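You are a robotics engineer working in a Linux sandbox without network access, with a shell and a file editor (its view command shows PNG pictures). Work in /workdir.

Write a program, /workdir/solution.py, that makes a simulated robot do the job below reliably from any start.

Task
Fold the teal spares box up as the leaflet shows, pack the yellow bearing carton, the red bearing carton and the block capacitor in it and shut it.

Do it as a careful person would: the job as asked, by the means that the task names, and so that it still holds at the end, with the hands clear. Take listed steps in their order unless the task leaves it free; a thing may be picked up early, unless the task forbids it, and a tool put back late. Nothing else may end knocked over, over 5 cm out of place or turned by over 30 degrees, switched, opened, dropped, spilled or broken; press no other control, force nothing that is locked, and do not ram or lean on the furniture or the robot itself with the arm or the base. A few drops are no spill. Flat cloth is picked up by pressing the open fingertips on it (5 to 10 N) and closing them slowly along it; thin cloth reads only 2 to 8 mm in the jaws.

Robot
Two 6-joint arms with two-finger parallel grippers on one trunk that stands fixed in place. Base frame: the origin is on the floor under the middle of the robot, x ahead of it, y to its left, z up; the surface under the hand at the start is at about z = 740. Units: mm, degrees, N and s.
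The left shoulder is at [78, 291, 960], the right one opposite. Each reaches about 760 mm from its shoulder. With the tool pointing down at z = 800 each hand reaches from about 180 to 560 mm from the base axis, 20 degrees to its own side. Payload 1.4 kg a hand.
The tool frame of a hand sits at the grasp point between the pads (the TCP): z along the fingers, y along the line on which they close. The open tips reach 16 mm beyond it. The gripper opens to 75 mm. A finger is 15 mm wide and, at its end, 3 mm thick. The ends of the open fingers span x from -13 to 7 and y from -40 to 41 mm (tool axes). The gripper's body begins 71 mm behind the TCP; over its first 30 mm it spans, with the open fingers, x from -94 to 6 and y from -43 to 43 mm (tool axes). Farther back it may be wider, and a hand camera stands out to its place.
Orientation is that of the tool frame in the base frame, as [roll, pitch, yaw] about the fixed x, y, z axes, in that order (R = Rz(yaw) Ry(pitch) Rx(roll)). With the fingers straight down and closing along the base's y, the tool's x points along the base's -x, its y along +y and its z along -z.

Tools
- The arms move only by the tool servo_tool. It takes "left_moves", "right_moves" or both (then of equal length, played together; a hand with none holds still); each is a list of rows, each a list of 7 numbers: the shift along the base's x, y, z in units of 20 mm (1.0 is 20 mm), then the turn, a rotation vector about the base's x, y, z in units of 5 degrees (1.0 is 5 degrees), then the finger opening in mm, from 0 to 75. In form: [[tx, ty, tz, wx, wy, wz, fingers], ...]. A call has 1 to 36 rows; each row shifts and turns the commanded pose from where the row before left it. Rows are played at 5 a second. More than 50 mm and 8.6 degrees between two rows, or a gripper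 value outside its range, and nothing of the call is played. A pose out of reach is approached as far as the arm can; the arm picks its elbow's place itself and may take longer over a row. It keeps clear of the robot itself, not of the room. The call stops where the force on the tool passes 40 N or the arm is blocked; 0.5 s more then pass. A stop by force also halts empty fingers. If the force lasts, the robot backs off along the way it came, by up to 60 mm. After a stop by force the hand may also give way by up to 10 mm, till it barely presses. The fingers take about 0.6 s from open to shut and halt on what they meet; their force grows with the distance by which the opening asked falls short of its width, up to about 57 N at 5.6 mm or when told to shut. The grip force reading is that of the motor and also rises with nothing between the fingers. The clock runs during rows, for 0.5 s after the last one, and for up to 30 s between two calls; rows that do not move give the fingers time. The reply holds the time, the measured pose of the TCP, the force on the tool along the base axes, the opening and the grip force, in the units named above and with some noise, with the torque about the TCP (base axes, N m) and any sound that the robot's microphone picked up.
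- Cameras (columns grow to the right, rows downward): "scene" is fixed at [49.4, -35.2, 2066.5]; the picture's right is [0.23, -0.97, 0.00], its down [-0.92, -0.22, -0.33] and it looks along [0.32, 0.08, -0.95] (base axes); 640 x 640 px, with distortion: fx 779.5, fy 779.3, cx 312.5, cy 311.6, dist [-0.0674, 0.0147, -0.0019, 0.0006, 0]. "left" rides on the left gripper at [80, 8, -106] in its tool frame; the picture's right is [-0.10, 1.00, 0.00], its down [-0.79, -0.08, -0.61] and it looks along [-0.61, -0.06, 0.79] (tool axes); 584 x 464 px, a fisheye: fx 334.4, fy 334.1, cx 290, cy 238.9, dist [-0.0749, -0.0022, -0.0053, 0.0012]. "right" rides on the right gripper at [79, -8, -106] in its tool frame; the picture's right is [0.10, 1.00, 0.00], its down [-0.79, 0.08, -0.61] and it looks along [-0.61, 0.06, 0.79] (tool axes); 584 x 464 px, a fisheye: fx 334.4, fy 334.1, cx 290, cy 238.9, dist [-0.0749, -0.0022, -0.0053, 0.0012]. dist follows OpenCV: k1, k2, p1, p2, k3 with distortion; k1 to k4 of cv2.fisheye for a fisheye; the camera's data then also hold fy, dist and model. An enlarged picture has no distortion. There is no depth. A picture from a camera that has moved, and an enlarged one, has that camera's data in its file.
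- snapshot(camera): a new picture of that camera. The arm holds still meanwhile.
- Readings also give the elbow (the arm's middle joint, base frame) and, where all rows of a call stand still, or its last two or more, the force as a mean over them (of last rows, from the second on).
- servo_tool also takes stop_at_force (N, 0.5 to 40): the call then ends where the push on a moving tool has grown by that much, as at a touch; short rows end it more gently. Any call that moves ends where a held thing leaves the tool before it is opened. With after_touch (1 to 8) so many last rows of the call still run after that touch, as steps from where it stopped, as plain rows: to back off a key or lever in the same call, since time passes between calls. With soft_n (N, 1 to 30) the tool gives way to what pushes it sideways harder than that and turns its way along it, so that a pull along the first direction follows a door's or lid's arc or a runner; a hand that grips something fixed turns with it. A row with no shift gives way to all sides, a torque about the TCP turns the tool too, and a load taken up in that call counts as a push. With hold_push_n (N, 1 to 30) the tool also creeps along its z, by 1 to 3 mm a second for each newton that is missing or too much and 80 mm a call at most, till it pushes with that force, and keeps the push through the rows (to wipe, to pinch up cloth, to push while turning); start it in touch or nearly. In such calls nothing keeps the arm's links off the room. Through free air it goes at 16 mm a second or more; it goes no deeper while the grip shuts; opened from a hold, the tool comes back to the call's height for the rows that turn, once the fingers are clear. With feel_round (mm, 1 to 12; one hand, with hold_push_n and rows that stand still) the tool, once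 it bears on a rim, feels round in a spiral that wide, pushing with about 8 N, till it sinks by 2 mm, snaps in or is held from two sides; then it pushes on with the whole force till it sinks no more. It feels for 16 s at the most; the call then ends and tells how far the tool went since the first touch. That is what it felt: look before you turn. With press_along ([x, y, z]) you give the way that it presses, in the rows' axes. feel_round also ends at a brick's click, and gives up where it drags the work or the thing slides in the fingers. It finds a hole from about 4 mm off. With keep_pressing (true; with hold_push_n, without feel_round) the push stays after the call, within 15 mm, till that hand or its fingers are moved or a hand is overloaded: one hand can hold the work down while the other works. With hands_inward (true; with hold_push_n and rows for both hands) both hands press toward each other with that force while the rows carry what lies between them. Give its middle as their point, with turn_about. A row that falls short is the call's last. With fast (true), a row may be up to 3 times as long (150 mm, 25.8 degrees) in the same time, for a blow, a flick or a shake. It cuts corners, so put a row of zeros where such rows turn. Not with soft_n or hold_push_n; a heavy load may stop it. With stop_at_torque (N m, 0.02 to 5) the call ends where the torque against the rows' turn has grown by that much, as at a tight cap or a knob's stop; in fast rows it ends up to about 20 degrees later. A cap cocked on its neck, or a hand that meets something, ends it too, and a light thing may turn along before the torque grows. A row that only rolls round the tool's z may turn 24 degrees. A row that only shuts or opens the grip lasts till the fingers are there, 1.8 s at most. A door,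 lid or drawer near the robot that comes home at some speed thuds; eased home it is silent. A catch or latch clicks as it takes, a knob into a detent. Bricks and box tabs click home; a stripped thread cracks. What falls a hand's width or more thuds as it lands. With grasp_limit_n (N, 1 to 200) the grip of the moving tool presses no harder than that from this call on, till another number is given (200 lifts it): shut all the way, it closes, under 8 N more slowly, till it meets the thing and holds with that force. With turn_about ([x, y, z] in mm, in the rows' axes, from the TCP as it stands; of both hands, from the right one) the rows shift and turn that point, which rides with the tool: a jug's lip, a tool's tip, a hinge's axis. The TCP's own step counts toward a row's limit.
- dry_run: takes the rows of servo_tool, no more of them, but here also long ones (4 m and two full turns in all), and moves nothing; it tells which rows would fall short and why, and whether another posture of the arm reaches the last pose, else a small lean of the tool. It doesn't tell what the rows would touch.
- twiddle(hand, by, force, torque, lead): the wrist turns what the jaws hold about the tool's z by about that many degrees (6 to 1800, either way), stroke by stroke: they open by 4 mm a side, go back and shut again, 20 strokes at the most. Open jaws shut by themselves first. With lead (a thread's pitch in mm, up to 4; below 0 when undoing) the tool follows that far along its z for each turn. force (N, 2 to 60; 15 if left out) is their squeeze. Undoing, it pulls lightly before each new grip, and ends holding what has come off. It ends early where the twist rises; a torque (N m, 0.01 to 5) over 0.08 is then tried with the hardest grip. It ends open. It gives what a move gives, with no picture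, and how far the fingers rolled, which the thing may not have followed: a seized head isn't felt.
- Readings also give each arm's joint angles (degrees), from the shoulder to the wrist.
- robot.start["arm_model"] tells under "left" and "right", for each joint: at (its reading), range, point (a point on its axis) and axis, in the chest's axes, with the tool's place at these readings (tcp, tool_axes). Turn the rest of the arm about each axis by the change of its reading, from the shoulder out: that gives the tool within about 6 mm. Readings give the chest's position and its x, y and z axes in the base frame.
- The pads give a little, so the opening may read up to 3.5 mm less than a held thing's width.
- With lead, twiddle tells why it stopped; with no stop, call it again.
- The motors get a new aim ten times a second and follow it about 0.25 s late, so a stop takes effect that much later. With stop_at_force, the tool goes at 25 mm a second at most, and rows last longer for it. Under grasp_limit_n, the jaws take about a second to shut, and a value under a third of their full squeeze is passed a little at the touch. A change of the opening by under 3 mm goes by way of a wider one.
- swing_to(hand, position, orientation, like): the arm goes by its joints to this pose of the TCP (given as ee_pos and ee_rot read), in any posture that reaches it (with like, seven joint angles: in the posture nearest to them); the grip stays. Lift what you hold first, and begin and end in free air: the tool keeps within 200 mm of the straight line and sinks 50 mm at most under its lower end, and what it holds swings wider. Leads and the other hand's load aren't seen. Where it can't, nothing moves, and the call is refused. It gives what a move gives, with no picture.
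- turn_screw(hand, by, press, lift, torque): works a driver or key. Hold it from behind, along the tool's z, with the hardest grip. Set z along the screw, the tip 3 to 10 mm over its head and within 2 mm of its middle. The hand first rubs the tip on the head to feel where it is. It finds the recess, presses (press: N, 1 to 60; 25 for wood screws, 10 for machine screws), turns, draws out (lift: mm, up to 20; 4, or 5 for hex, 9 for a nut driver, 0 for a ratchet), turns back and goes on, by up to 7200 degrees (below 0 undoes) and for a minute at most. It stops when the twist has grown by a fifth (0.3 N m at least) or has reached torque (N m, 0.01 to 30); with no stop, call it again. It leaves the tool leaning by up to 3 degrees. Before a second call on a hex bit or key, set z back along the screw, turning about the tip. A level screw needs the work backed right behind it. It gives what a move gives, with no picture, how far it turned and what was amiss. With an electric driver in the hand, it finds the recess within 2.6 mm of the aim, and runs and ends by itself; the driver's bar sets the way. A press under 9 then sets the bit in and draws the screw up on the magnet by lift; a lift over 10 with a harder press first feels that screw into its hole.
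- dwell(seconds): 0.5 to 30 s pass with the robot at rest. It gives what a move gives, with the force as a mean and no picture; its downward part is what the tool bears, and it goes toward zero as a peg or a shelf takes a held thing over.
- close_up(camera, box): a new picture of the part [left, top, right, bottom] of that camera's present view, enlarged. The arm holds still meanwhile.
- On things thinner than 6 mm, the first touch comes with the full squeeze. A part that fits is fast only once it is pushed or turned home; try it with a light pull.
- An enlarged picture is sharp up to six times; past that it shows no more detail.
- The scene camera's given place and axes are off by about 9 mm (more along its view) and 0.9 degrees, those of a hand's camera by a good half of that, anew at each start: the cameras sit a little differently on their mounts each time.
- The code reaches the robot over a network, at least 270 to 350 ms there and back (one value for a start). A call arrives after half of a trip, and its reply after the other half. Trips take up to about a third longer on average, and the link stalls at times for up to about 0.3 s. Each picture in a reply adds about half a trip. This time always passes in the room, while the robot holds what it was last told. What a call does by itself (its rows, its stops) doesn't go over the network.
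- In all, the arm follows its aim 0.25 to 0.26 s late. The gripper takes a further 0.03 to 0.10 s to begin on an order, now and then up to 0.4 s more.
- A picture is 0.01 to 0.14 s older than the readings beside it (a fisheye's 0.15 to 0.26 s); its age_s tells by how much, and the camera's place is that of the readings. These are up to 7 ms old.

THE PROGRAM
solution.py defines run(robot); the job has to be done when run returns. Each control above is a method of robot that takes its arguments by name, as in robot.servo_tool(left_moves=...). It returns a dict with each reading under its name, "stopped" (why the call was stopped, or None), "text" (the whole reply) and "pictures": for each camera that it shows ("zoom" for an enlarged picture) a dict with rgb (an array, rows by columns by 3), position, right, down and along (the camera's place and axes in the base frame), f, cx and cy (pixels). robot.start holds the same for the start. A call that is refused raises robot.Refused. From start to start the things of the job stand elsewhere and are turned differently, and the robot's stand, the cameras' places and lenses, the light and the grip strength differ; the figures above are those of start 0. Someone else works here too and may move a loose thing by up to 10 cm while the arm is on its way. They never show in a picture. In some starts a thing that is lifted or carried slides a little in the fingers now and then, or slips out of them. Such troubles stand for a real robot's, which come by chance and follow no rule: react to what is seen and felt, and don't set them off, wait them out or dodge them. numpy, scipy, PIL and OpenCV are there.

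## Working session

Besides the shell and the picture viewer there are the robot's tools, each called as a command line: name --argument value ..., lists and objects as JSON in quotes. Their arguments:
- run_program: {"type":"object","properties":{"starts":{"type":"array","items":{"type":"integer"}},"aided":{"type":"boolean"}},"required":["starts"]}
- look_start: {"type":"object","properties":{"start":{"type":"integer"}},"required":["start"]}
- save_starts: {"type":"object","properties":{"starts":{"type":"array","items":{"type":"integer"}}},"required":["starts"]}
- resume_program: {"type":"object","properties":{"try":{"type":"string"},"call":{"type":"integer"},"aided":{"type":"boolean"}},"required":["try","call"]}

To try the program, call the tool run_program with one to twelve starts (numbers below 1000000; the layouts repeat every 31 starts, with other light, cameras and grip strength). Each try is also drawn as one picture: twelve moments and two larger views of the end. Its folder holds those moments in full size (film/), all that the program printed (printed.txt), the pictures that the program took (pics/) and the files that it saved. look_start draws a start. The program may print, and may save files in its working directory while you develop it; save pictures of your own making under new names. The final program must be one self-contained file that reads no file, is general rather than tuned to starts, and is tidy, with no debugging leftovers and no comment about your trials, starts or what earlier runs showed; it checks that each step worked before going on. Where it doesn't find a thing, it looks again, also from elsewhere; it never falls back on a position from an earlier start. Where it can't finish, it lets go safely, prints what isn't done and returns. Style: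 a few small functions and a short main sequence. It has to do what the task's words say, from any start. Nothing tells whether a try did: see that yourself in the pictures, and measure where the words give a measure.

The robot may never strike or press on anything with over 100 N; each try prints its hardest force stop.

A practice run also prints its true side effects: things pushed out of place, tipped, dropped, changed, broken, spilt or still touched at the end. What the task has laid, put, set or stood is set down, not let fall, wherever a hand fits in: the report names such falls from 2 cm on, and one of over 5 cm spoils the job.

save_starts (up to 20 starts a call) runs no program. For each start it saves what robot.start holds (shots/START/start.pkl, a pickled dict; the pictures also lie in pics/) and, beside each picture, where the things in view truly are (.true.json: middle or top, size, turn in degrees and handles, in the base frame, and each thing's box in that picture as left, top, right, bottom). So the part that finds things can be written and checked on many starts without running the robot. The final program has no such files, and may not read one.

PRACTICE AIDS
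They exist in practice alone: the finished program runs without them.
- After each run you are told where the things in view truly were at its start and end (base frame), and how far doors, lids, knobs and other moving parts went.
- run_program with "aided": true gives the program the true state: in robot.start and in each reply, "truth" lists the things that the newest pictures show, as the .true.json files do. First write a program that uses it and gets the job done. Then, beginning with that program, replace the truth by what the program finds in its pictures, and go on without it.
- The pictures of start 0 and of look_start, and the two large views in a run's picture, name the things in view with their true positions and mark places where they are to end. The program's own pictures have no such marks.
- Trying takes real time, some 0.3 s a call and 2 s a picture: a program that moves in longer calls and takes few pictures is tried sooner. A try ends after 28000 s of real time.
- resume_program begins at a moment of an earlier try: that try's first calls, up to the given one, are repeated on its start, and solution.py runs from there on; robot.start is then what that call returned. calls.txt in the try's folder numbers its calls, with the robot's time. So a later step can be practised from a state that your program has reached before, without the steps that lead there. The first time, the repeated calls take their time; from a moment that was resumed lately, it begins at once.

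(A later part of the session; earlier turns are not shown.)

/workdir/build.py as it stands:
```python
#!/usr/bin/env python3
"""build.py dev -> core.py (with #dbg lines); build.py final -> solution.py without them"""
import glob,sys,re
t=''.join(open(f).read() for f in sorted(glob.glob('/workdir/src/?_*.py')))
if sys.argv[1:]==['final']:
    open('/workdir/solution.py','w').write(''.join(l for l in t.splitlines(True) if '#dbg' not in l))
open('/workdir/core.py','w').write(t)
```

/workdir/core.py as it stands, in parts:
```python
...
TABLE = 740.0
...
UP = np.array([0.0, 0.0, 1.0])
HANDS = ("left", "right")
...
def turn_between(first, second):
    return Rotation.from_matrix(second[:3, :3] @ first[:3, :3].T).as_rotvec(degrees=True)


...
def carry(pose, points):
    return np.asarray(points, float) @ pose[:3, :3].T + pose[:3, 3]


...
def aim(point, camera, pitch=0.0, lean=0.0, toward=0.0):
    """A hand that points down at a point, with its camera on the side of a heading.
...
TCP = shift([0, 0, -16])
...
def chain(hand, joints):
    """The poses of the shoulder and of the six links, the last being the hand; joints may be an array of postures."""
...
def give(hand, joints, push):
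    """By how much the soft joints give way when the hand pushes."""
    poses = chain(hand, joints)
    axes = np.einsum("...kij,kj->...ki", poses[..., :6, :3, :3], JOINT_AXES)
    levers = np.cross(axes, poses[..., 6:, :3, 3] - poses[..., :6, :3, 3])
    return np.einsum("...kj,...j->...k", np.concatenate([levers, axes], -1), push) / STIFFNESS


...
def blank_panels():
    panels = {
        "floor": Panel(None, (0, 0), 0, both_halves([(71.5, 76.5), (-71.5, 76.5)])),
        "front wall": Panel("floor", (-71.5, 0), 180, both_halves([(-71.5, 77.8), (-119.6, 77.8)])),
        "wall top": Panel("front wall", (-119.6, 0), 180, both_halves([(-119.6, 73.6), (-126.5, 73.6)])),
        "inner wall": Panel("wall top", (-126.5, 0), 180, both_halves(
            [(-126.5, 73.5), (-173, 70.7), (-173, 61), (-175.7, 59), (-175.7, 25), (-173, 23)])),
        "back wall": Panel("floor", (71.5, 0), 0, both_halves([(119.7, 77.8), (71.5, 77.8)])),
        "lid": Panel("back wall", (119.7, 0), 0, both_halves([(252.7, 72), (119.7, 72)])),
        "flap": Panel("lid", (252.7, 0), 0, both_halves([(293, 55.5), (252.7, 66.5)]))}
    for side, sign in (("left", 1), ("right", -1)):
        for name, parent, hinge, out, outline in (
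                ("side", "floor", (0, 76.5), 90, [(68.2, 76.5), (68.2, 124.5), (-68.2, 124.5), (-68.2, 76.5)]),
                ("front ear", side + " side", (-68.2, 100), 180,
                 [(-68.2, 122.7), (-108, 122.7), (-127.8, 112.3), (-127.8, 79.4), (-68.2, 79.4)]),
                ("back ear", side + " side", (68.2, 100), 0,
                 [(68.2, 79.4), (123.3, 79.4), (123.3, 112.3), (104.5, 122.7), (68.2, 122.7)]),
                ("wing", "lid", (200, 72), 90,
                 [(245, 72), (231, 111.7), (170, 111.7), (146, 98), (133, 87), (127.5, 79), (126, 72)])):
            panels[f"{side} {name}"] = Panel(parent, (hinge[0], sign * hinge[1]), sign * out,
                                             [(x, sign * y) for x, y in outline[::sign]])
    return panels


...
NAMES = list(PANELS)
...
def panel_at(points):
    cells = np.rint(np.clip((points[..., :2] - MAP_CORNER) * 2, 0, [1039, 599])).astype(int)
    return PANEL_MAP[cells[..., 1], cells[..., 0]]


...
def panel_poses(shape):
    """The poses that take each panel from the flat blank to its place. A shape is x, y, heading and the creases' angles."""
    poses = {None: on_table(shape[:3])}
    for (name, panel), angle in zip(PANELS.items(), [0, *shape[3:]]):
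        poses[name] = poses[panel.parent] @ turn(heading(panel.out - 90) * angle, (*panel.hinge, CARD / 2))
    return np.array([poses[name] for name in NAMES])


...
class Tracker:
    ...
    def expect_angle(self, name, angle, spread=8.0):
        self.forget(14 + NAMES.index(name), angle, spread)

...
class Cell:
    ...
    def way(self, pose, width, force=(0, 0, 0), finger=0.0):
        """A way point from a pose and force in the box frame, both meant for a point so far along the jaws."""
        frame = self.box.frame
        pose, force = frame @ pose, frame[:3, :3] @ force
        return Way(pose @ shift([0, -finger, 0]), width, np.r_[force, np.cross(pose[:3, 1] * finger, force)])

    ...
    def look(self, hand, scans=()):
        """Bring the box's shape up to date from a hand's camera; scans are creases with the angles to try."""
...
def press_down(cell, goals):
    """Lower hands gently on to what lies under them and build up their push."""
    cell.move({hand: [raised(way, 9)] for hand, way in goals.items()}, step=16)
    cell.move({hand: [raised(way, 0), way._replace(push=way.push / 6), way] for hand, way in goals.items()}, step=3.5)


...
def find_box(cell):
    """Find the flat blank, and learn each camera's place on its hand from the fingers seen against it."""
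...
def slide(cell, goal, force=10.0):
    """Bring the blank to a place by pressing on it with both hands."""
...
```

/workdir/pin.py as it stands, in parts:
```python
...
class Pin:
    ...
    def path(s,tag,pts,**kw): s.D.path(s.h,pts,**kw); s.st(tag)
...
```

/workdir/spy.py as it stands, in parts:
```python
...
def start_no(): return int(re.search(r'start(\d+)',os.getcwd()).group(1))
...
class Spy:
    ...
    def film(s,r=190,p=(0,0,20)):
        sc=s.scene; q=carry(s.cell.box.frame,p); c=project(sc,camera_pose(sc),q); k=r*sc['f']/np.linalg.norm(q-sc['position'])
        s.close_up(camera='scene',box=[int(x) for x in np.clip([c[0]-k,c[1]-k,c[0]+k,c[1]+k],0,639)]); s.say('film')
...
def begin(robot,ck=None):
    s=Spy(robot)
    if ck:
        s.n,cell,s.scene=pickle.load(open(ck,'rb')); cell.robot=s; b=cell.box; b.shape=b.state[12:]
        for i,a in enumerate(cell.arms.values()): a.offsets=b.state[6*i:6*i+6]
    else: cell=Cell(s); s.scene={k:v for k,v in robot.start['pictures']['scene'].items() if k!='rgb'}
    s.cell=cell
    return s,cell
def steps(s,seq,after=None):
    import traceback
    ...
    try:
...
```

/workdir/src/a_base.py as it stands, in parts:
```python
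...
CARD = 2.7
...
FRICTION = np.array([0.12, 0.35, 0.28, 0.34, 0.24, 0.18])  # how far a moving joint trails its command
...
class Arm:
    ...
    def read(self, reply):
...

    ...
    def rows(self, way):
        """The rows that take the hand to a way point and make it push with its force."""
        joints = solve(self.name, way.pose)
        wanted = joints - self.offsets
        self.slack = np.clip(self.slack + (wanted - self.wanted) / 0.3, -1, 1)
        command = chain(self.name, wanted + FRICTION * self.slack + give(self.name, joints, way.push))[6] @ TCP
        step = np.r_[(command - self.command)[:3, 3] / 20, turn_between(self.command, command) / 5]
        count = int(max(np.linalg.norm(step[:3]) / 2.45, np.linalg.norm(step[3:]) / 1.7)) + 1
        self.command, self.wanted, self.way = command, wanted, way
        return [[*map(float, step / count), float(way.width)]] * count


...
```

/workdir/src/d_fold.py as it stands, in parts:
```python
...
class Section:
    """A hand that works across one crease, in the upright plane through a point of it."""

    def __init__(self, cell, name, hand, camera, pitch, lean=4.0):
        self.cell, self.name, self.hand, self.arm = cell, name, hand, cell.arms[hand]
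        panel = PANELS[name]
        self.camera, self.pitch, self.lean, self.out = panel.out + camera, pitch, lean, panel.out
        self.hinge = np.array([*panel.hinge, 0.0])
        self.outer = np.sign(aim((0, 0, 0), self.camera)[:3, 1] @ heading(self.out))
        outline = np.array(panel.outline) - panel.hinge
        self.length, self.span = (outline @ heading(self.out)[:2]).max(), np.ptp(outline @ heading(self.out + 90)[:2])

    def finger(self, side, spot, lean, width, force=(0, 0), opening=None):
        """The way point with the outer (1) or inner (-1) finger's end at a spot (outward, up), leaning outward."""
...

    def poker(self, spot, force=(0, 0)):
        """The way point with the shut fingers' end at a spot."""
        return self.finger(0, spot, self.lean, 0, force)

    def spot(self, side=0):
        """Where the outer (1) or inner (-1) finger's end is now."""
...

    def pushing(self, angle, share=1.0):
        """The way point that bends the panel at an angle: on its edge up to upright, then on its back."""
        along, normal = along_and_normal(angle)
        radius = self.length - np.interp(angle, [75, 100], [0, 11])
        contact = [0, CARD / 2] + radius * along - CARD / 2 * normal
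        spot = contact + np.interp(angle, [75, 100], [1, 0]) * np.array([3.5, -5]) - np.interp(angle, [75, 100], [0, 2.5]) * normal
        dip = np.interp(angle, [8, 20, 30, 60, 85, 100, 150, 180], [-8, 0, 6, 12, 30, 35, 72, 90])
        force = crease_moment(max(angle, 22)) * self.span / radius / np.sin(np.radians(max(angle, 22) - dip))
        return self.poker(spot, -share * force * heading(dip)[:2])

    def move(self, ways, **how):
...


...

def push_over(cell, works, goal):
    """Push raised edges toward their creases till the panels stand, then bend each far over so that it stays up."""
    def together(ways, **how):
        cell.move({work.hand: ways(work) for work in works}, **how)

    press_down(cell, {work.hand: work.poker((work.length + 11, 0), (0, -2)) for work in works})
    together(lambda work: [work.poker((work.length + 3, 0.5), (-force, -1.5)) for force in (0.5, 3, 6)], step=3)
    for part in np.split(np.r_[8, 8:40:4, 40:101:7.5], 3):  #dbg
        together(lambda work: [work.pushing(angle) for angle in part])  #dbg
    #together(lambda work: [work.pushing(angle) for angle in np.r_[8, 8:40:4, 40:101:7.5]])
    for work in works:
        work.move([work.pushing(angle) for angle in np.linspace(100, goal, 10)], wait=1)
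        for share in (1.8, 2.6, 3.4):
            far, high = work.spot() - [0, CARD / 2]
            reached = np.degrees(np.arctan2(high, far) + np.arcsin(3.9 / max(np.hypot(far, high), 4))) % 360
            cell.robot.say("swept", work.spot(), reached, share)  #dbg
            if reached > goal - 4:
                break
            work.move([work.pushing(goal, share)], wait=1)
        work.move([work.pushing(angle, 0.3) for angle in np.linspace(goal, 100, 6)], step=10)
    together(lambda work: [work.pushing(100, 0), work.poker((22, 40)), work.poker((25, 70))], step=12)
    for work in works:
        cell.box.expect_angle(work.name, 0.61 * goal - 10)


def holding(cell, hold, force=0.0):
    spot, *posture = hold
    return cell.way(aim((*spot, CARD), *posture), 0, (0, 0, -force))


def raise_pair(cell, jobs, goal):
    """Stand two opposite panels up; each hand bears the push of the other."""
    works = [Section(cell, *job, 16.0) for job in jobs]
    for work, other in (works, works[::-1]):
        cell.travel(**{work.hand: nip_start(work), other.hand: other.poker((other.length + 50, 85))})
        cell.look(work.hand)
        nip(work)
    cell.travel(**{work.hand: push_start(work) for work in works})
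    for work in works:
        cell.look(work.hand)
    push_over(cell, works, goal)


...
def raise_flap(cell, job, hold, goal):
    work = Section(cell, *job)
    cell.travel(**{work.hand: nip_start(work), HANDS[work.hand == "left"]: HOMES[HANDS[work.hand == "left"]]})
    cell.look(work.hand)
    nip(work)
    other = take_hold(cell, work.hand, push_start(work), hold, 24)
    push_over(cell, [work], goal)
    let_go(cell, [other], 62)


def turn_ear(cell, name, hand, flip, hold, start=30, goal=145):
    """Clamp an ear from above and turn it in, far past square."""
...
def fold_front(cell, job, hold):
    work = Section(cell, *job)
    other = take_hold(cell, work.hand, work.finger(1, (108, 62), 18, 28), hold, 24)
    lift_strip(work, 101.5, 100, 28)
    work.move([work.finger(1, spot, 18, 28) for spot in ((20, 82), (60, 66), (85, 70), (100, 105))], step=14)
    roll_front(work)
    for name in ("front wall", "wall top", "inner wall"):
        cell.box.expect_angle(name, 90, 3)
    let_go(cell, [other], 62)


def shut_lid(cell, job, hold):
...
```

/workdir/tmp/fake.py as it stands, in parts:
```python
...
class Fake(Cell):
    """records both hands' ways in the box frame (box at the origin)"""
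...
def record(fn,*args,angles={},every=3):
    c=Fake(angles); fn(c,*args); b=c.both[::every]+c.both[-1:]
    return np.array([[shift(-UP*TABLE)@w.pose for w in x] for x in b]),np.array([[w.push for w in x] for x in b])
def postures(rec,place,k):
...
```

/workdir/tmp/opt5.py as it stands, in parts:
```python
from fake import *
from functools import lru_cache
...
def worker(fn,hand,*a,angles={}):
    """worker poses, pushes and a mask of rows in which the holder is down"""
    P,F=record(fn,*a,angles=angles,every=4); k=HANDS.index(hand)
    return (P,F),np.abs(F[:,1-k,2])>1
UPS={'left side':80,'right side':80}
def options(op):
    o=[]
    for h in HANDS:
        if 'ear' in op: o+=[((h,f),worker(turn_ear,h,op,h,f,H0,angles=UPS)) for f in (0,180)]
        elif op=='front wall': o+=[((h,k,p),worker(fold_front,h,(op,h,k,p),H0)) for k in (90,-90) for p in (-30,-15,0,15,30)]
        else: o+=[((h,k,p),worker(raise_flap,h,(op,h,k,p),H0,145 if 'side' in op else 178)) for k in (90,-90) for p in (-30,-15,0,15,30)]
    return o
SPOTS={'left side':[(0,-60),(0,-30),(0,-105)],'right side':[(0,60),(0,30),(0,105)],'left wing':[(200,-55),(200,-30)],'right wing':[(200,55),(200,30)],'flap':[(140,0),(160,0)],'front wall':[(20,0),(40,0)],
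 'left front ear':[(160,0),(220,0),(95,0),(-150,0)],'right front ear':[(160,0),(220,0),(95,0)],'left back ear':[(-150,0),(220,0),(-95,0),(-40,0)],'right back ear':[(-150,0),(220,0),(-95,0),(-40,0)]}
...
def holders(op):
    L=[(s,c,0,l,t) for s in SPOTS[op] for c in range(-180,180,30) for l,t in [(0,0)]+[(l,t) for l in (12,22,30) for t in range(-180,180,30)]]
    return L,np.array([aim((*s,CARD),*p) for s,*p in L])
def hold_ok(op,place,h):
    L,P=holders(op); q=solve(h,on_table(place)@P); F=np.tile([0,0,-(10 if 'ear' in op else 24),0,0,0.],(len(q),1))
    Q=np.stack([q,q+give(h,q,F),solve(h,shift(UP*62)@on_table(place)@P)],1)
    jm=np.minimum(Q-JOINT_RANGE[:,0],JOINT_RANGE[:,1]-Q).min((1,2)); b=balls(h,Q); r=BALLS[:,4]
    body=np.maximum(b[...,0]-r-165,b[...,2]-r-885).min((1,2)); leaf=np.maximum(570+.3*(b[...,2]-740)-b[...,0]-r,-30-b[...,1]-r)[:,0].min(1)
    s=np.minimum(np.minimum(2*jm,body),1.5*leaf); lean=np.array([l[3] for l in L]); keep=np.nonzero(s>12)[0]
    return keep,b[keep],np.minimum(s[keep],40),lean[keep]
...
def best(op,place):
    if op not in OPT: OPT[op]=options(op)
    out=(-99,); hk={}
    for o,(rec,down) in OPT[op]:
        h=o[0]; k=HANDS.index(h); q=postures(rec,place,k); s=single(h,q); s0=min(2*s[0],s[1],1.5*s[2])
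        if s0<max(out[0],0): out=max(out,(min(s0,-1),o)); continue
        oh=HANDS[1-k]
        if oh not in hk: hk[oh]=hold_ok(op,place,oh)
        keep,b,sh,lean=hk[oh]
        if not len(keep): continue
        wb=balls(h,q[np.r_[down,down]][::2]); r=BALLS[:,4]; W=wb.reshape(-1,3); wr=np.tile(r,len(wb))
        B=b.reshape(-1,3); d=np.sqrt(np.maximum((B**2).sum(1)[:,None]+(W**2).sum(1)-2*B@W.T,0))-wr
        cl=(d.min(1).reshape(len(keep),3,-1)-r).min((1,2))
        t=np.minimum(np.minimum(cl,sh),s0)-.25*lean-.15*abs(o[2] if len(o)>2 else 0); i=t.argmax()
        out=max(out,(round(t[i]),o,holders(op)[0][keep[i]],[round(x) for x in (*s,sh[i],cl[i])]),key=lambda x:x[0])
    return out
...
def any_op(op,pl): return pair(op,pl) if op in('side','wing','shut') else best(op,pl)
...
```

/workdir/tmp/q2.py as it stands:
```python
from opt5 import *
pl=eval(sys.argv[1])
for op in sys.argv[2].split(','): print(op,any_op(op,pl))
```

```bash
cd /workdir && cat > tmp/blk.py <<'E'
import sys,pickle,glob; sys.path.insert(0,'/workdir')
from core import *
np.set_printoptions(precision=1,suppress=True,linewidth=200)
for f in sorted(glob.glob('runs/02[1-9]*/log.pkl')):
    looks,moves=pickle.load(open(f,'rb'))
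    for n,h,j,w,sl,_,push,ad,ft in moves:
        if np.linalg.norm(push[:3])>18:
            g=give(h,w,push); c=chain(h,w+g)[6]@TCP; m=chain(h,j)[6]@TCP
            print(f[5:16],n,h,'q',j,'give',g,'d',(c-m)[:3,3],'%.0f'%np.linalg.norm((c-m)[:3,3]),'rot %.0f'%np.linalg.norm(turn_between(m,c)),ft)
E
python3 tmp/blk.py; grep -l "arm was blocked" runs/*/*.txt | head; tail -3 runs/021_start82/calls.txt | cut -c1-900
```

```text
021_start20 38 left q [-41.8  51.8  67.4  48.2 -17.5   1.8] give [ 0.   7.9  4.2  1.8  2.9 -0.7] d [-53.7  35.5 -71.4] 96 rot 13 [-0.6, 2.3, 25.0]
021_start20 45 right q [26.9 50.2 77.4 71.  -6.4 69.7] give [ 0.   6.2  2.5 -7.2  8.3  2.1] d [  0.7 -23.3 -53.9] 59 rot 9 [-3.1, -2.7, 21.8]
021_start51 38 right q [ 33.4  51.5  83.1  61.3 -30.8  93.5] give [ 0.   6.7  3.1 -1.5 14.8  3.3] d [-13.3 -50.9 -70.2] 88 rot 17 [5.8, -0.7, 20.6]
021_start51 43 left q [-23.6  63.2  46.3  72.2   0.1 -24.4] give [ 0.   7.4  3.3 -5.2 -2.2 -0. ] d [-22.6  16.  -67. ] 73 rot 5 [-1.7, -0.2, 24.4]
021_start51 65 left q [-31.2  34.4 107.3   6.7   1.6  33.2] give [ 0.   7.2  4.6 11.2 -0.5  0.3] d [-81.5  59.5 -63.3] 119 rot 21 [-0.8, -1.3, 23.7]
021_start51 70 right q [ 33.8  50.   85.2  40.5 -29.9  95.2] give [ 0.   6.9  3.5  2.7 14.7 -0.2] d [-31.3 -63.4 -79.6] 106 rot 19 [0.7, -3.5, 24.1]
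021_start82 30 right q [22.2 44.  83.4 52.9 18.5 16.1] give [ 0.   6.3  3.  -4.1 -2.3  1.3] d [-27.5  -2.8 -45.8] 53 rot 5 [4.0, 1.4, 20.3]
021_start82 35 left q [-40.2  55.3  68.1  42.2  14.4 -81. ] give [ 0.   8.4  4.6  6.7 -9.9  1.5] d [-51.3  76.7 -91.5] 130 rot 20 [-0.2, 0.9, 25.5]
021_start82 55 right q [  4.1  44.8  97.2  20.  -30.6  86.3] give [ 0.   6.8  3.5  4.3 14.6 -3.5] d [-58.1 -41.3 -79.9] 107 rot 20 [-0.9, 2.3, 22.7]
021_start82 60 left q [-59.4  64.   45.7  49.4   7.8  80.7] give [ 0.   9.6  5.5  9.3  1.6 -1.6] d [ -68.7  102.4 -114.2] 168 rot 26 [1.0, -1.1, -0.5]
runs/005_start0/printed.txt
runs/019_start51/out.txt
runs/021_start82/out.txt
58 121.2 s snapshot
59 124.8 s servo_tool
60 127.8 s servo_tool
```

View /workdir/runs/021_start82/film/11_128s.png

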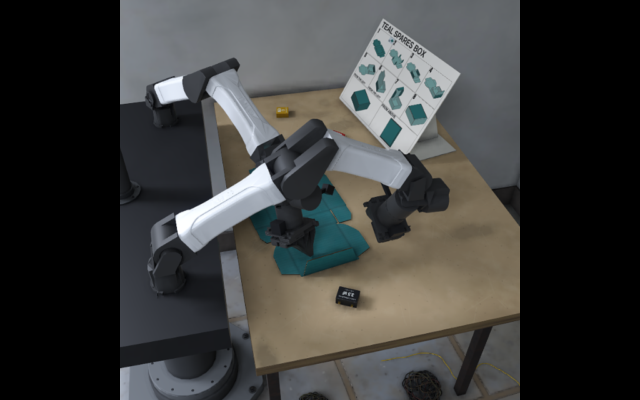

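```bash
cd /workdir
python3 - <<'E'
import re
p='src/a_base.py'; s=open(p).read()
s=s.replace('''        command = chain(self.name, wanted + FRICTION * self.slack + give(self.name, joints, way.push))[6] @ TCP
''','''        deflection = give(self.name, joints, way.push)
        deep = chain(self.name, joints + deflection)[6] @ TCP
        excess = max(np.linalg.norm((deep - way.pose @ TCP)[:3, 3]) / 125, np.linalg.norm(turn_between(way.pose, deep)) / 20, 1)
        command = chain(self.name, wanted + FRICTION * self.slack + deflection / excess)[6] @ TCP
''')
open(p,'w').write(s)
p='src/d_fold.py'; s=open(p).read()
s=s.replace('''    def __init__(self, cell, name, hand, camera, pitch, lean=4.0):''','''    def __init__(self, cell, name, hand, camera, pitch, leans=(4, 4)):''')
s=s.replace('''self.camera, self.pitch, self.lean, self.out = panel.out + camera, pitch, lean, panel.out''','''self.camera, self.pitch, self.leans, self.out = panel.out + camera, pitch, leans, panel.out''')
s=s.replace('''        return self.finger(0, spot, self.lean, 0, force)''','''        return self.finger(0, spot, np.interp(spot[0], [-30, 0], self.leans[::-1]), 0, force)''')
s=s.replace("[-8, 0, 6, 12, 30, 35, 72, 90])","[-8, 0, 6, 12, 18, 23, 67, 90])")
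a=s.index("def push_over"); b=s.index("def holding")
s=s[:a]+'''def push_over(cell, works, goal):
    """Push raised edges toward their creases till the panels stand, then bend them far over so that they stay up."""
    def together(ways, **how):
        cell.move({work.hand: ways(work) for work in works}, **how)

    press_down(cell, {work.hand: work.poker((work.length + 11, 0), (0, -2)) for work in works})
    together(lambda work: [work.poker((work.length + 3, 0.5), (-force, -1.5)) for force in (0.5, 3, 6)], step=3)
    for part in np.array_split(np.r_[8, 8:40:4, 40:100:7.5, np.linspace(100, goal, 10)], 5):
        together(lambda work: [work.pushing(angle) for angle in part])
    for share in (1.5, 2.1, 2.8):
        reached = np.mean([work.reached() for work in works])
        cell.robot.say("swept", *[work.spot() for work in works], reached, share)  #dbg
        if reached > goal - 4:
            break
        together(lambda work: [work.pushing(goal, share)], wait=1)
    together(lambda work: [work.pushing(angle, 0.3) for angle in np.linspace(goal, 100, 6)]
             + [work.pushing(100, 0), work.poker((22, 40)), work.poker((25, 70))], step=11)
    for work in works:
        cell.box.expect_angle(work.name, 0.61 * goal - 10)


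'''+s[b:]
s=s.replace('''    def pushing(self, angle''','''    def reached(self):
        """The angle of the panel on whose back the shut fingers lie."""
        far, high = self.spot() - [0, CARD / 2]
        return np.degrees(np.arctan2(high, far) + np.arcsin(3.9 / max(np.hypot(far, high), 4))) % 360

    def pushing(self, angle''')
s=s.replace("works = [Section(cell, *job, 16.0) for job in jobs]","works = [Section(cell, *job, (16, 26)) for job in jobs]")
open(p,'w').write(s)
E
./build.py && cd tmp && cat > q3.py <<'E'
from opt5 import *
op=sys.argv[1]
for u in eval(sys.argv[2]):
  for x in eval(sys.argv[3]):
    print(u,x,*[(lambda r:f"{y}:{r[0]}"+(str(r[1]).replace(' ','') if r[0]>14 else ''))(any_op(op,(x-eval(sys.argv[5])*np.cos(np.radians(u)),y-eval(sys.argv[5])*np.sin(np.radians(u)),u))) for y in eval(sys.argv[4])])
E
time python3 q3.py side "(-60,-45,-30,-15,0)" "(340,370,400,430)" "(-80,-40,0,40)" 0
```

```text
-60 340 -80:-1 -40:-1 0:-1 40:-1
-60 370 -80:-1 -40:-1 0:-1 40:-1
-60 400 -80:-1 -40:-1 0:-1 40:-1
-60 430 -80:-1 -40:-1 0:-1 40:-1
-45 340 -80:20(90,15,-90,-30) -40:20(90,15,-90,-30) 0:19(90,15,-90,-30) 40:19(90,15,-90,-30)
-45 370 -80:31(90,30,-90,-30) -40:31(90,30,-90,-30) 0:31(90,30,-90,-30) 40:28(90,30,-90,-30)
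-45 400 -80:4 -40:4 0:4 40:4
-45 430 -80:-1 -40:-1 0:-1 40:-1
-30 340 -80:29(90,15,-90,-30) -40:28(90,0,-90,-30) 0:25(90,0,-90,-15) 40:25(90,0,-90,-15)
-30 370 -80:36(90,15,-90,-15) -40:36(90,15,-90,-15) 0:29(90,15,-90,-15) 40:26(90,0,-90,0)
-30 400 -80:36(90,30,-90,0) -40:36(90,30,-90,0) 0:36(90,30,-90,0) 40:26(90,15,-90,0)
-30 430 -80:25(90,30,-90,0) -40:25(90,30,-90,0) 0:25(90,30,-90,0) 40:22(90,30,-90,15)
-15 340 -80:31(90,15,-90,-15) -40:38(90,0,-90,-15) 0:31(90,0,-90,-15) 40:30(90,0,-90,0)
-15 370 -80:38(90,15,-90,0) -40:40(90,0,-90,0) 0:40(90,0,-90,0) 40:37(90,0,-90,0)
-15 400 -80:38(90,15,-90,0) -40:38(90,15,-90,0) 0:39(90,0,-90,0) 40:38(90,0,-90,15)
-15 430 -80:36(90,30,-90,0) -40:38(90,15,-90,0) 0:36(90,15,-90,15) 40:36(90,15,-90,15)
0 340 -80:31(90,0,-90,0) -40:40(90,0,-90,0) 0:40(90,0,-90,0) 40:40(90,0,-90,0)
0 370 -80:36(90,15,-90,0) -40:38(90,0,-90,0) 0:40(90,0,-90,0) 40:38(90,0,-90,0)
0 400 -80:38(90,15,-90,0) -40:38(90,15,-90,0) 0:39(90,0,-90,0) 40:38(90,0,-90,15)
0 430 -80:36(90,30,-90,0) -40:38(90,15,-90,0) 0:36(90,15,-90,15) 40:38(90,0,-90,15)
real	0m34.199s
user	0m32.892s
sys	0m1.012s
```

```bash
cd /workdir/tmp && python3 - <<'E'
s=open('opt5.py').read()
s=s.replace("F=np.tile([0,0,-(10 if 'ear' in op else 24),0,0,0.]","F=np.tile([0,0,-(10 if 'ear' in op else 24 if 'front' in op else 19),0,0,0.]")
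s=s.replace("'left wing':[(200,-55),(200,-30)],'right wing':[(200,55),(200,30)]","'left wing':[(200,-60),(200,-30)],'right wing':[(200,60),(200,30)]")
s=s.replace("    s=np.minimum(np.minimum(2*jm,body),1.5*leaf);","    deep=np.linalg.norm((chain(h,Q[:,1])[:,6]-chain(h,Q[:,0])[:,6])[:,:3,3],axis=1)\n    s=np.minimum(np.minimum(np.minimum(2*jm,body),1.5*leaf),155-deep);")
open('opt5.py','w').write(s)
E
cat > q4.py <<'E'
from opt5 import *
ops=sys.argv[1].split(','); d=eval(sys.argv[5])
for u in eval(sys.argv[2]):
  for x in eval(sys.argv[3]):
    print(u,x,*[f"{y}:"+'/'.join(str(any_op(op,(x-d*np.cos(np.radians(u)),y-d*np.sin(np.radians(u)),u))[0]) for op in ops) for y in eval(sys.argv[4])],flush=True)
E
(python3 q4.py "left wing,right wing" "(-45,-60,-75)" "(340,370,400,430)" "(-160,-120,-80,-40,0,40)" 200 > o1.txt &
python3 q4.py "left wing,right wing" "(-90,-105,-120)" "(340,370,400,430)" "(-160,-120,-80,-40,0,40)" 200 > o2.txt; wait); cat o1.txt o2.txt
```

```text
-45 340 -160:30/32 -120:29/32 -80:30/32 -40:28/32 0:21/32 40:15/32
-45 370 -160:30/30 -120:30/32 -80:30/33 -40:28/33 0:28/35 40:28/33
-45 400 -160:30/21 -120:30/32 -80:30/32 -40:28/33 0:27/32 40:27/23
-45 430 -160:9/14 -120:4/26 -80:4/31 -40:4/31 0:4/23 40:4/13
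-60 340 -160:24/30 -120:21/32 -80:15/32 -40:15/32 0:15/32 40:15/29
-60 370 -160:24/25 -120:28/30 -80:19/32 -40:20/32 0:21/33 40:21/32
-60 400 -160:5/14 -120:15/29 -80:12/32 -40:12/32 0:14/32 40:14/32
-60 430 -160:-40.0/4 -120:-7/19 -80:-23.27133586010092/30 -40:-23.27133586010092/30 0:-23.27133586010092/31 40:-23.27133586010092/31
-75 340 -160:11/6 -120:15/8 -80:11/8 -40:11/11 0:14/-4 40:8/-4.2102935542903595
-75 370 -160:14/19 -120:18/30 -80:16/30 -40:18/19 0:8/11 40:10/11
-75 400 -160:12/11 -120:10/19 -80:1/30 -40:-2/24 0:-2/22 40:-2/22
-75 430 -160:-40.0/-3 -120:-40.0/14 -80:-40.0/24 -40:-22.469906299838748/27 0:-31.006049002266764/14 40:-19.78337608441612/9
-90 340 -160:9/-17.705426349628567 -120:8/-17.705426349628453 -80:11/-17.70542634962851 -40:12/-17.705426349628453 0:9/-19.80903338634465 40:12/-17.70542634962851
-90 370 -160:15/0 -120:16/2 -80:14/2 -40:12/3 0:11/2 40:12/3
-90 400 -160:29/18 -120:27/21 -80:16/21 -40:7/22 0:-1/22 40:-4.8220241475636385/19
-90 430 -160:23/10 -120:26/17 -80:18/19 -40:8/20 0:-1/3 40:-28.164168301360093/5
-105 340 -160:9/-4.210293554290558 -120:10/-4.210293554290331 -80:7/-4.210293554290331 -40:8/-4.210293554290388 0:14/-4 40:11/11
-105 370 -160:13/-4 -120:15/-2 -80:13/1 -40:10/11 0:8/11 40:11/19
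-105 400 -160:20/16 -120:18/23 -80:17/23 -40:15/22 0:-2/22 40:-2/24
-105 430 -160:23/-1 -120:23/21 -80:24/20 -40:9/20 0:-31.00604900226682/20 40:-39.7329506551265/27
-120 340 -160:8/-1 -120:15/8 -80:13/19 -40:15/29 0:15/32 40:15/32
-120 370 -160:19/7 -120:15/15 -80:17/26 -40:21/32 0:21/33 40:20/32
-120 400 -160:22/13 -120:22/22 -80:21/30 -40:24/32 0:24/32 40:12/32
-120 430 -160:28/-23.49570855514588 -120:26/21 -80:27/27 -40:23/32 0:17/32 40:-17.431528018423748/30
```

```bash
cd /workdir/tmp && cat > solid.py <<'E'
from fake import *
from scipy.spatial import cKDTree
def hand_pts(w):
    P=[]
    for h in np.arange(0,118,5.):
        x0=np.interp(h,[0,16,49,63,71,87],[-6.5,-18,-50,-68,-88,-94]); t=np.interp(h,[0,28,68,87],[3,7,24,30])
        for x in np.linspace(x0,6,int((6-x0)/6)+2):
            for s in (1,-1):
                for y in ((w/2,w/2+t) if h<87 else (0,20,43)): P.append((x,s*y,-h))
    P+=[(-89,y,-z) for y in (-68,-55,55,68) for z in (80,95)]+[(x,y,-z) for x in (68,100) for y in (-20,20) for z in (108,140)]
    return np.array(P)
def shape_of(angles): return np.r_[0,0,0,[angles.get(n,0) for n in NAMES[1:]]]
def solid(angles,skip=()):
    poses=panel_poses(shape_of(angles)); G=np.stack(np.meshgrid(np.arange(-180,300,3.),np.arange(-130,130,3.),[CARD/2]),-1).reshape(-1,3); k=panel_at(G); P=[]
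    for i,n in enumerate(NAMES):
        if n not in skip: P.append(carry(poses[i],G[k==i])-UP*TABLE)
    P=np.concatenate(P); return cKDTree(P[P[:,2]>10])
def gap(tree,pose,w=0): return tree.query(carry(pose,hand_pts(w) if w else H_0))[0].min()
H_0=hand_pts(0)
SIDES={'left side':75,'right side':75}
EARS={f'{a} {b} ear':76 for a in HANDS for b in('front','back')}
TRAY={**{k:90 for k in [*SIDES,*EARS]},'front wall':90,'wall top':90,'inner wall':90}
def state(op):
    if 'ear' in op: return {**SIDES,**EARS}
    if op=='front wall': return {**SIDES,**EARS}
    return {**TRAY,'left wing':90,'right wing':90,op:0}
E
python3 - <<'E'
s=open('fake.py').read()
s=s.replace("""    c=Fake(angles); fn(c,*args); b=c.both[::every]+c.both[-1:]
""","""    c=Fake(angles); fn(c,*args); b=c.both[::every]+c.both[-1:]; record.w=np.array([[w.width for w in x] for x in b])
""")
open('fake.py','w').write(s)
s=open('opt5.py').read()
s=s.replace("from fake import *","from solid import *")
s=s.replace("    return (P,F),np.abs(F[:,1-k,2])>1","    return (P,F,record.w),np.abs(F[:,1-k,2])>1")
s=s.replace("""    return o
SPOTS""","""    if 'wing' in op or op=='flap':
        t=solid(state(op)); o=[x for x in o if min(gap(t,p,w) for p,w in zip(x[1][0][0][:,HANDS.index(x[0][0])],x[1][0][2][:,HANDS.index(x[0][0])]))>9]
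    return [(a,(r[:2],d)) for a,(r,d) in o]
SPOTS""")
s=s.replace("    return L,np.array(","    if 'side' not in op: t=solid(state(op)); L=[l for l in L if gap(t,aim((*l[0],CARD),*l[1:]))>9]\n    return L,np.array(")
s=s.replace("'left wing':[(200,-60),(200,-30)],'right wing':[(200,60),(200,30)]","'left wing':[(200,-50),(200,-30),(200,-10)],'right wing':[(200,50),(200,30),(200,10)]")
s=s.replace("out=max(out,(min(s0,-1),o))","out=max(out,(round(min(s0,-1)),o),key=lambda x:x[0])")
open('opt5.py','w').write(s)
E
cat > q5.py <<'E'
from opt5 import *
ops=('left front ear','right front ear','left back ear','right back ear','front wall','left wing','right wing','flap','shut')
for u in eval(sys.argv[1]):
  for x in eval(sys.argv[2]):
    for y in eval(sys.argv[3]): print(u,x,y,[any_op(op,(x,y,u))[0] for op in ops],flush=True)
E
(python3 q5.py "(-68,-76)" "(320,340,360,380)" "(20,50,80)" > o1.txt & python3 q5.py "(-84,-92)" "(360,380,400,420)" "(20,50,80)" > o2.txt; wait); cat o1.txt o2.txt
```

```text
-68 320 20 [19, -15, 37, 34, 27, -8, 10, 22, 10]
-68 320 50 [28, -15, 31, 34, 23, -2, 21, 22, 9]
-68 320 80 [37, -15, 1, 34, 23, -9, 21, 21, 9]
-68 340 20 [22, -17, 33, 37, 25, -7, 7, 18, 26]
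-68 340 50 [31, -6, 7, 37, 26, -40, 14, 22, 26]
-68 340 80 [40, 5, 4, 37, 26, -40, 21, 21, 27]
-68 360 20 [25, -11, 11, 37, 30, -40, -6, 14, 20]
-68 360 50 [33, 0, 0, 37, 30, -40, 9, 18, 21]
-68 360 80 [40, 13, 6, 40, 22, -40, 21, 17, 21]
-68 380 20 [28, -5, -40, 37, 30, -40, -41, 12, 26]
-68 380 50 [35, 6, -21, 37, 29, -40, 6, 15, 27]
-68 380 80 [40, 18, 6, 40, 22, -40, 12, 16, 27]
-76 320 20 [35, 2, 39, 27, 20, 10, 11, 19, 10]
-76 320 50 [40, 2, 39, 27, 22, 14, 20, 20, 10]
-76 320 80 [40, 2, 26, 27, 23, 16, 19, 21, 10]
-76 340 20 [38, 9, 40, 37, 21, 10, 7, 18, 13]
-76 340 50 [40, 18, 31, 37, 21, 11, 19, 20, 15]
-76 340 80 [40, 18, 11, 37, 21, 14, 19, 20, 16]
-76 360 20 [40, 15, 31, 37, 22, 0, 5, 16, 19]
-76 360 50 [40, 27, 9, 37, 22, 2, 14, 19, 20]
-76 360 80 [40, 38, 13, 37, 21, -1, 19, 20, 21]
-76 380 20 [40, 20, 5, 37, 27, -40, -41, 16, 28]
-76 380 50 [40, 31, -40, 37, 23, -40, 10, 18, 26]
-76 380 80 [40, 40, 9, 37, 21, -40, 15, 19, 25]
-84 360 20 [40, 40, 40, 37, 21, 13, 12, 21, 22]
-84 360 50 [40, 40, 30, 37, 21, 15, 12, 20, 22]
-84 360 80 [40, 40, 25, 37, 21, 15, 13, 21, 23]
-84 380 20 [40, 40, 30, 37, 26, 10, -26, 20, 22]
-84 380 50 [40, 40, 1, 37, 21, 15, 11, 20, 25]
-84 380 80 [40, 40, 6, 37, 21, 15, 14, 20, 23]
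-84 400 20 [40, 40, -2, 37, 23, 5, -40, 20, 13]
-84 400 50 [40, 40, -40, 37, 19, 14, -4, 20, 18]
-84 400 80 [40, 40, -40, 37, 21, 13, 7, 21, 21]
-84 420 20 [13, 40, -40, 37, 20, -40, -40, 17, 4]
-84 420 50 [13, 40, -40, 37, 16, -40, -26, 20, 8]
-84 420 80 [13, 40, -40, 37, 17, -40, 3, 20, 13]
-92 360 20 [40, 40, 40, 35, 21, 14, -3, 20, 16]
-92 360 50 [40, 40, 40, 26, 21, 14, -3, 20, 17]
-92 360 80 [40, 40, 29, 21, 21, 14, -3, 25, 17]
-92 380 20 [40, 40, 39, 37, 24, 15, -1, 20, 13]
-92 380 50 [40, 40, 30, 31, 20, 14, -5, 20, 18]
-92 380 80 [40, 40, 5, 24, 21, 14, -3, 22, 22]
-92 400 20 [29, 40, 28, 37, 21, 15, -8, 20, 5]
-92 400 50 [29, 40, -1, 35, 16, 14, 5, 21, 9]
-92 400 80 [29, 40, -40, 27, 16, 14, 0, 21, 14]
-92 420 20 [-1, 40, -7, 37, 18, 9, -17, 21, 2]
-92 420 50 [-1, 40, -40, 37, 16, 15, 3, 21, 4]
-92 420 80 [-1, 40, -40, 31, 14, 14, 1, 20, 7]
```

```bash
cd /workdir/tmp && python3 q2.py "(358,60,-82)" "left front ear,right front ear,left back ear,right back ear,front wall,left wing,right wing,flap,shut" | sed 's/np.float64//g'; python3 q2.py "(375,-65,-30)" side;  for p in "(290,60,-60)" "(300,60,-68)" "(310,75,-72)"; do python3 q2.py $p "left wing,right wing,flap,shut"; done
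```

```text
left front ear (40, ('left', 0), ((160, 0), -150, 0, 0, 0), [31, 121, 74, 40, 47])
right front ear (40, ('left', 180), ((220, 0), -150, 0, 0, 0), [25, 42, 186, 40, 56])
left back ear (18, ('right', 0), ((-150, 0), -120, 0, 0, 0), [9, 139, 56, 40, 25])
right back ear (37, ('right', 180), ((-150, 0), -90, 0, 12, -180), [27, 61, 167, 40, 53])
front wall (21, ('left', 90, -15), ((40, 0), -120, 0, 12, -60), [21, 97, 87, 40, 26])
left wing (15, ('right', 90, -30), ((200, -30), 150, 0, 22, -180), [20, 145, 85, 40, 25])
right wing (18, ('right', -90, -30), ((200, 30), -120, 0, 22, -150), [18, 47, 193, 32, 28])
flap (20, ('right', -90, 0), ((140, 0), 120, 0, 22, -180), [37, 112, 94, 39, 26])
shut (20, (90, -15, -90, 30), array([21., 29., 26., 89., 32.]))
side (36, (90, 15, -90, -15), array([41., 21., 63., 47., 64.]))
left wing (-6, ('right', 90, 15))
right wing (21, ('right', -90, -30), ((200, 10), -150, 0, 30, 150), [28, 90, 162, 40, 33])
flap (24, ('right', -90, 0), ((140, 0), 90, 0, 30, 150), [30, 127, 64, 32, 32])
shut (9, (90, -30, -90, 0), array([30., 17., 23., 72., 13.]))
left wing (8, ('right', 90, -30), ((200, -10), 120, 0, 22, -180), [10, 135, 65, 32, 18])
right wing (21, ('right', -90, -30), ((200, 10), -150, 0, 30, 150), [28, 63, 179, 40, 33])
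flap (18, ('right', -90, 0), ((140, 0), 120, 0, 22, -180), [35, 108, 88, 27, 23])
shut (9, (90, -30, -90, 0), array([23., 20., 29., 97., 14.]))
left wing (14, ('right', 90, -30), ((200, -30), 150, 0, 30, -180), [15, 140, 64, 29, 26])
right wing (20, ('right', -90, -30), ((200, 10), -120, 0, 22, -180), [23, 52, 174, 40, 30])
flap (20, ('right', -90, 0), ((140, 0), 120, 0, 22, -180), [36, 103, 91, 27, 26])
shut (10, (90, -30, -90, 0), array([19., 21., 39., 92., 14.]))
```

```bash
cd /workdir && sed -i 's/push_start(work), hold, 24)/push_start(work), hold, 20)/; s/work.finger(1, (108, 62), 18, 28), hold, 24)/work.finger(1, (108, 62), 18, 28), hold, 22)/' src/d_fold.py && ./build.py && cat > solution.py <<'E'
import sys; sys.path.insert(0,'/workdir')
from spy import *
def run(robot):
    s,c=begin(robot); V=start_no()//31
    R=np.arange(0,125,3.)
    def chk(h,*names): s.film(); c.look(h,[(n,R) for n in names])
    def single(n,h,k,p,hold,g): return (n.replace(' ','_'),lambda:(raise_flap(c,(n,h,k,p),hold,g),chk(h,n)))
    def ear(n,h,fl,hold): return (n.replace(' ','_'),lambda:(turn_ear(c,n,h,fl,hold),chk(h,n)))
    def sl(n,*p): return (n,lambda:slide(c,np.array(p,float)))
    B=sl('B',360,50,-82)
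    ears=[ear('left front ear','left',0,((160,0),-150,0,0,0)),ear('right front ear','left',180,((220,0),-150,0,0,0)),
          ear('left back ear','right',0,((-150,0),-120,0,0,0)),ear('right back ear','right',180,((-150,0),-90,0,12,180))]
    front=('front',lambda:(fold_front(c,('front wall','left',90,-15),((40,0),-120,0,12,-60)),s.film()))
    lid=[single('left wing','right',90,-30,((200,-30),150,0,22,180),172),single('right wing','right',-90,-30,((200,30),-120,0,22,-150),172),single('flap','right',-90,0,((140,0),120,0,22,180),178)]
    shut=('shut',lambda:(shut_lid(c,('back wall','right',-90,30),('left',90,-15)),s.film()))
    seq=[('find',lambda:find_box(c))]
    if V==0: seq+=[sl('A',375,-65,-30),('sides',lambda:(raise_pair(c,[('left side','left',90,15),('right side','right',-90,-15)],142),chk('left','left side','right side'))),B]+ears+[front]
    if V==1: seq+=[B]+lid+[front]
    steps(s,seq)
E
```

```text
(no output)
```

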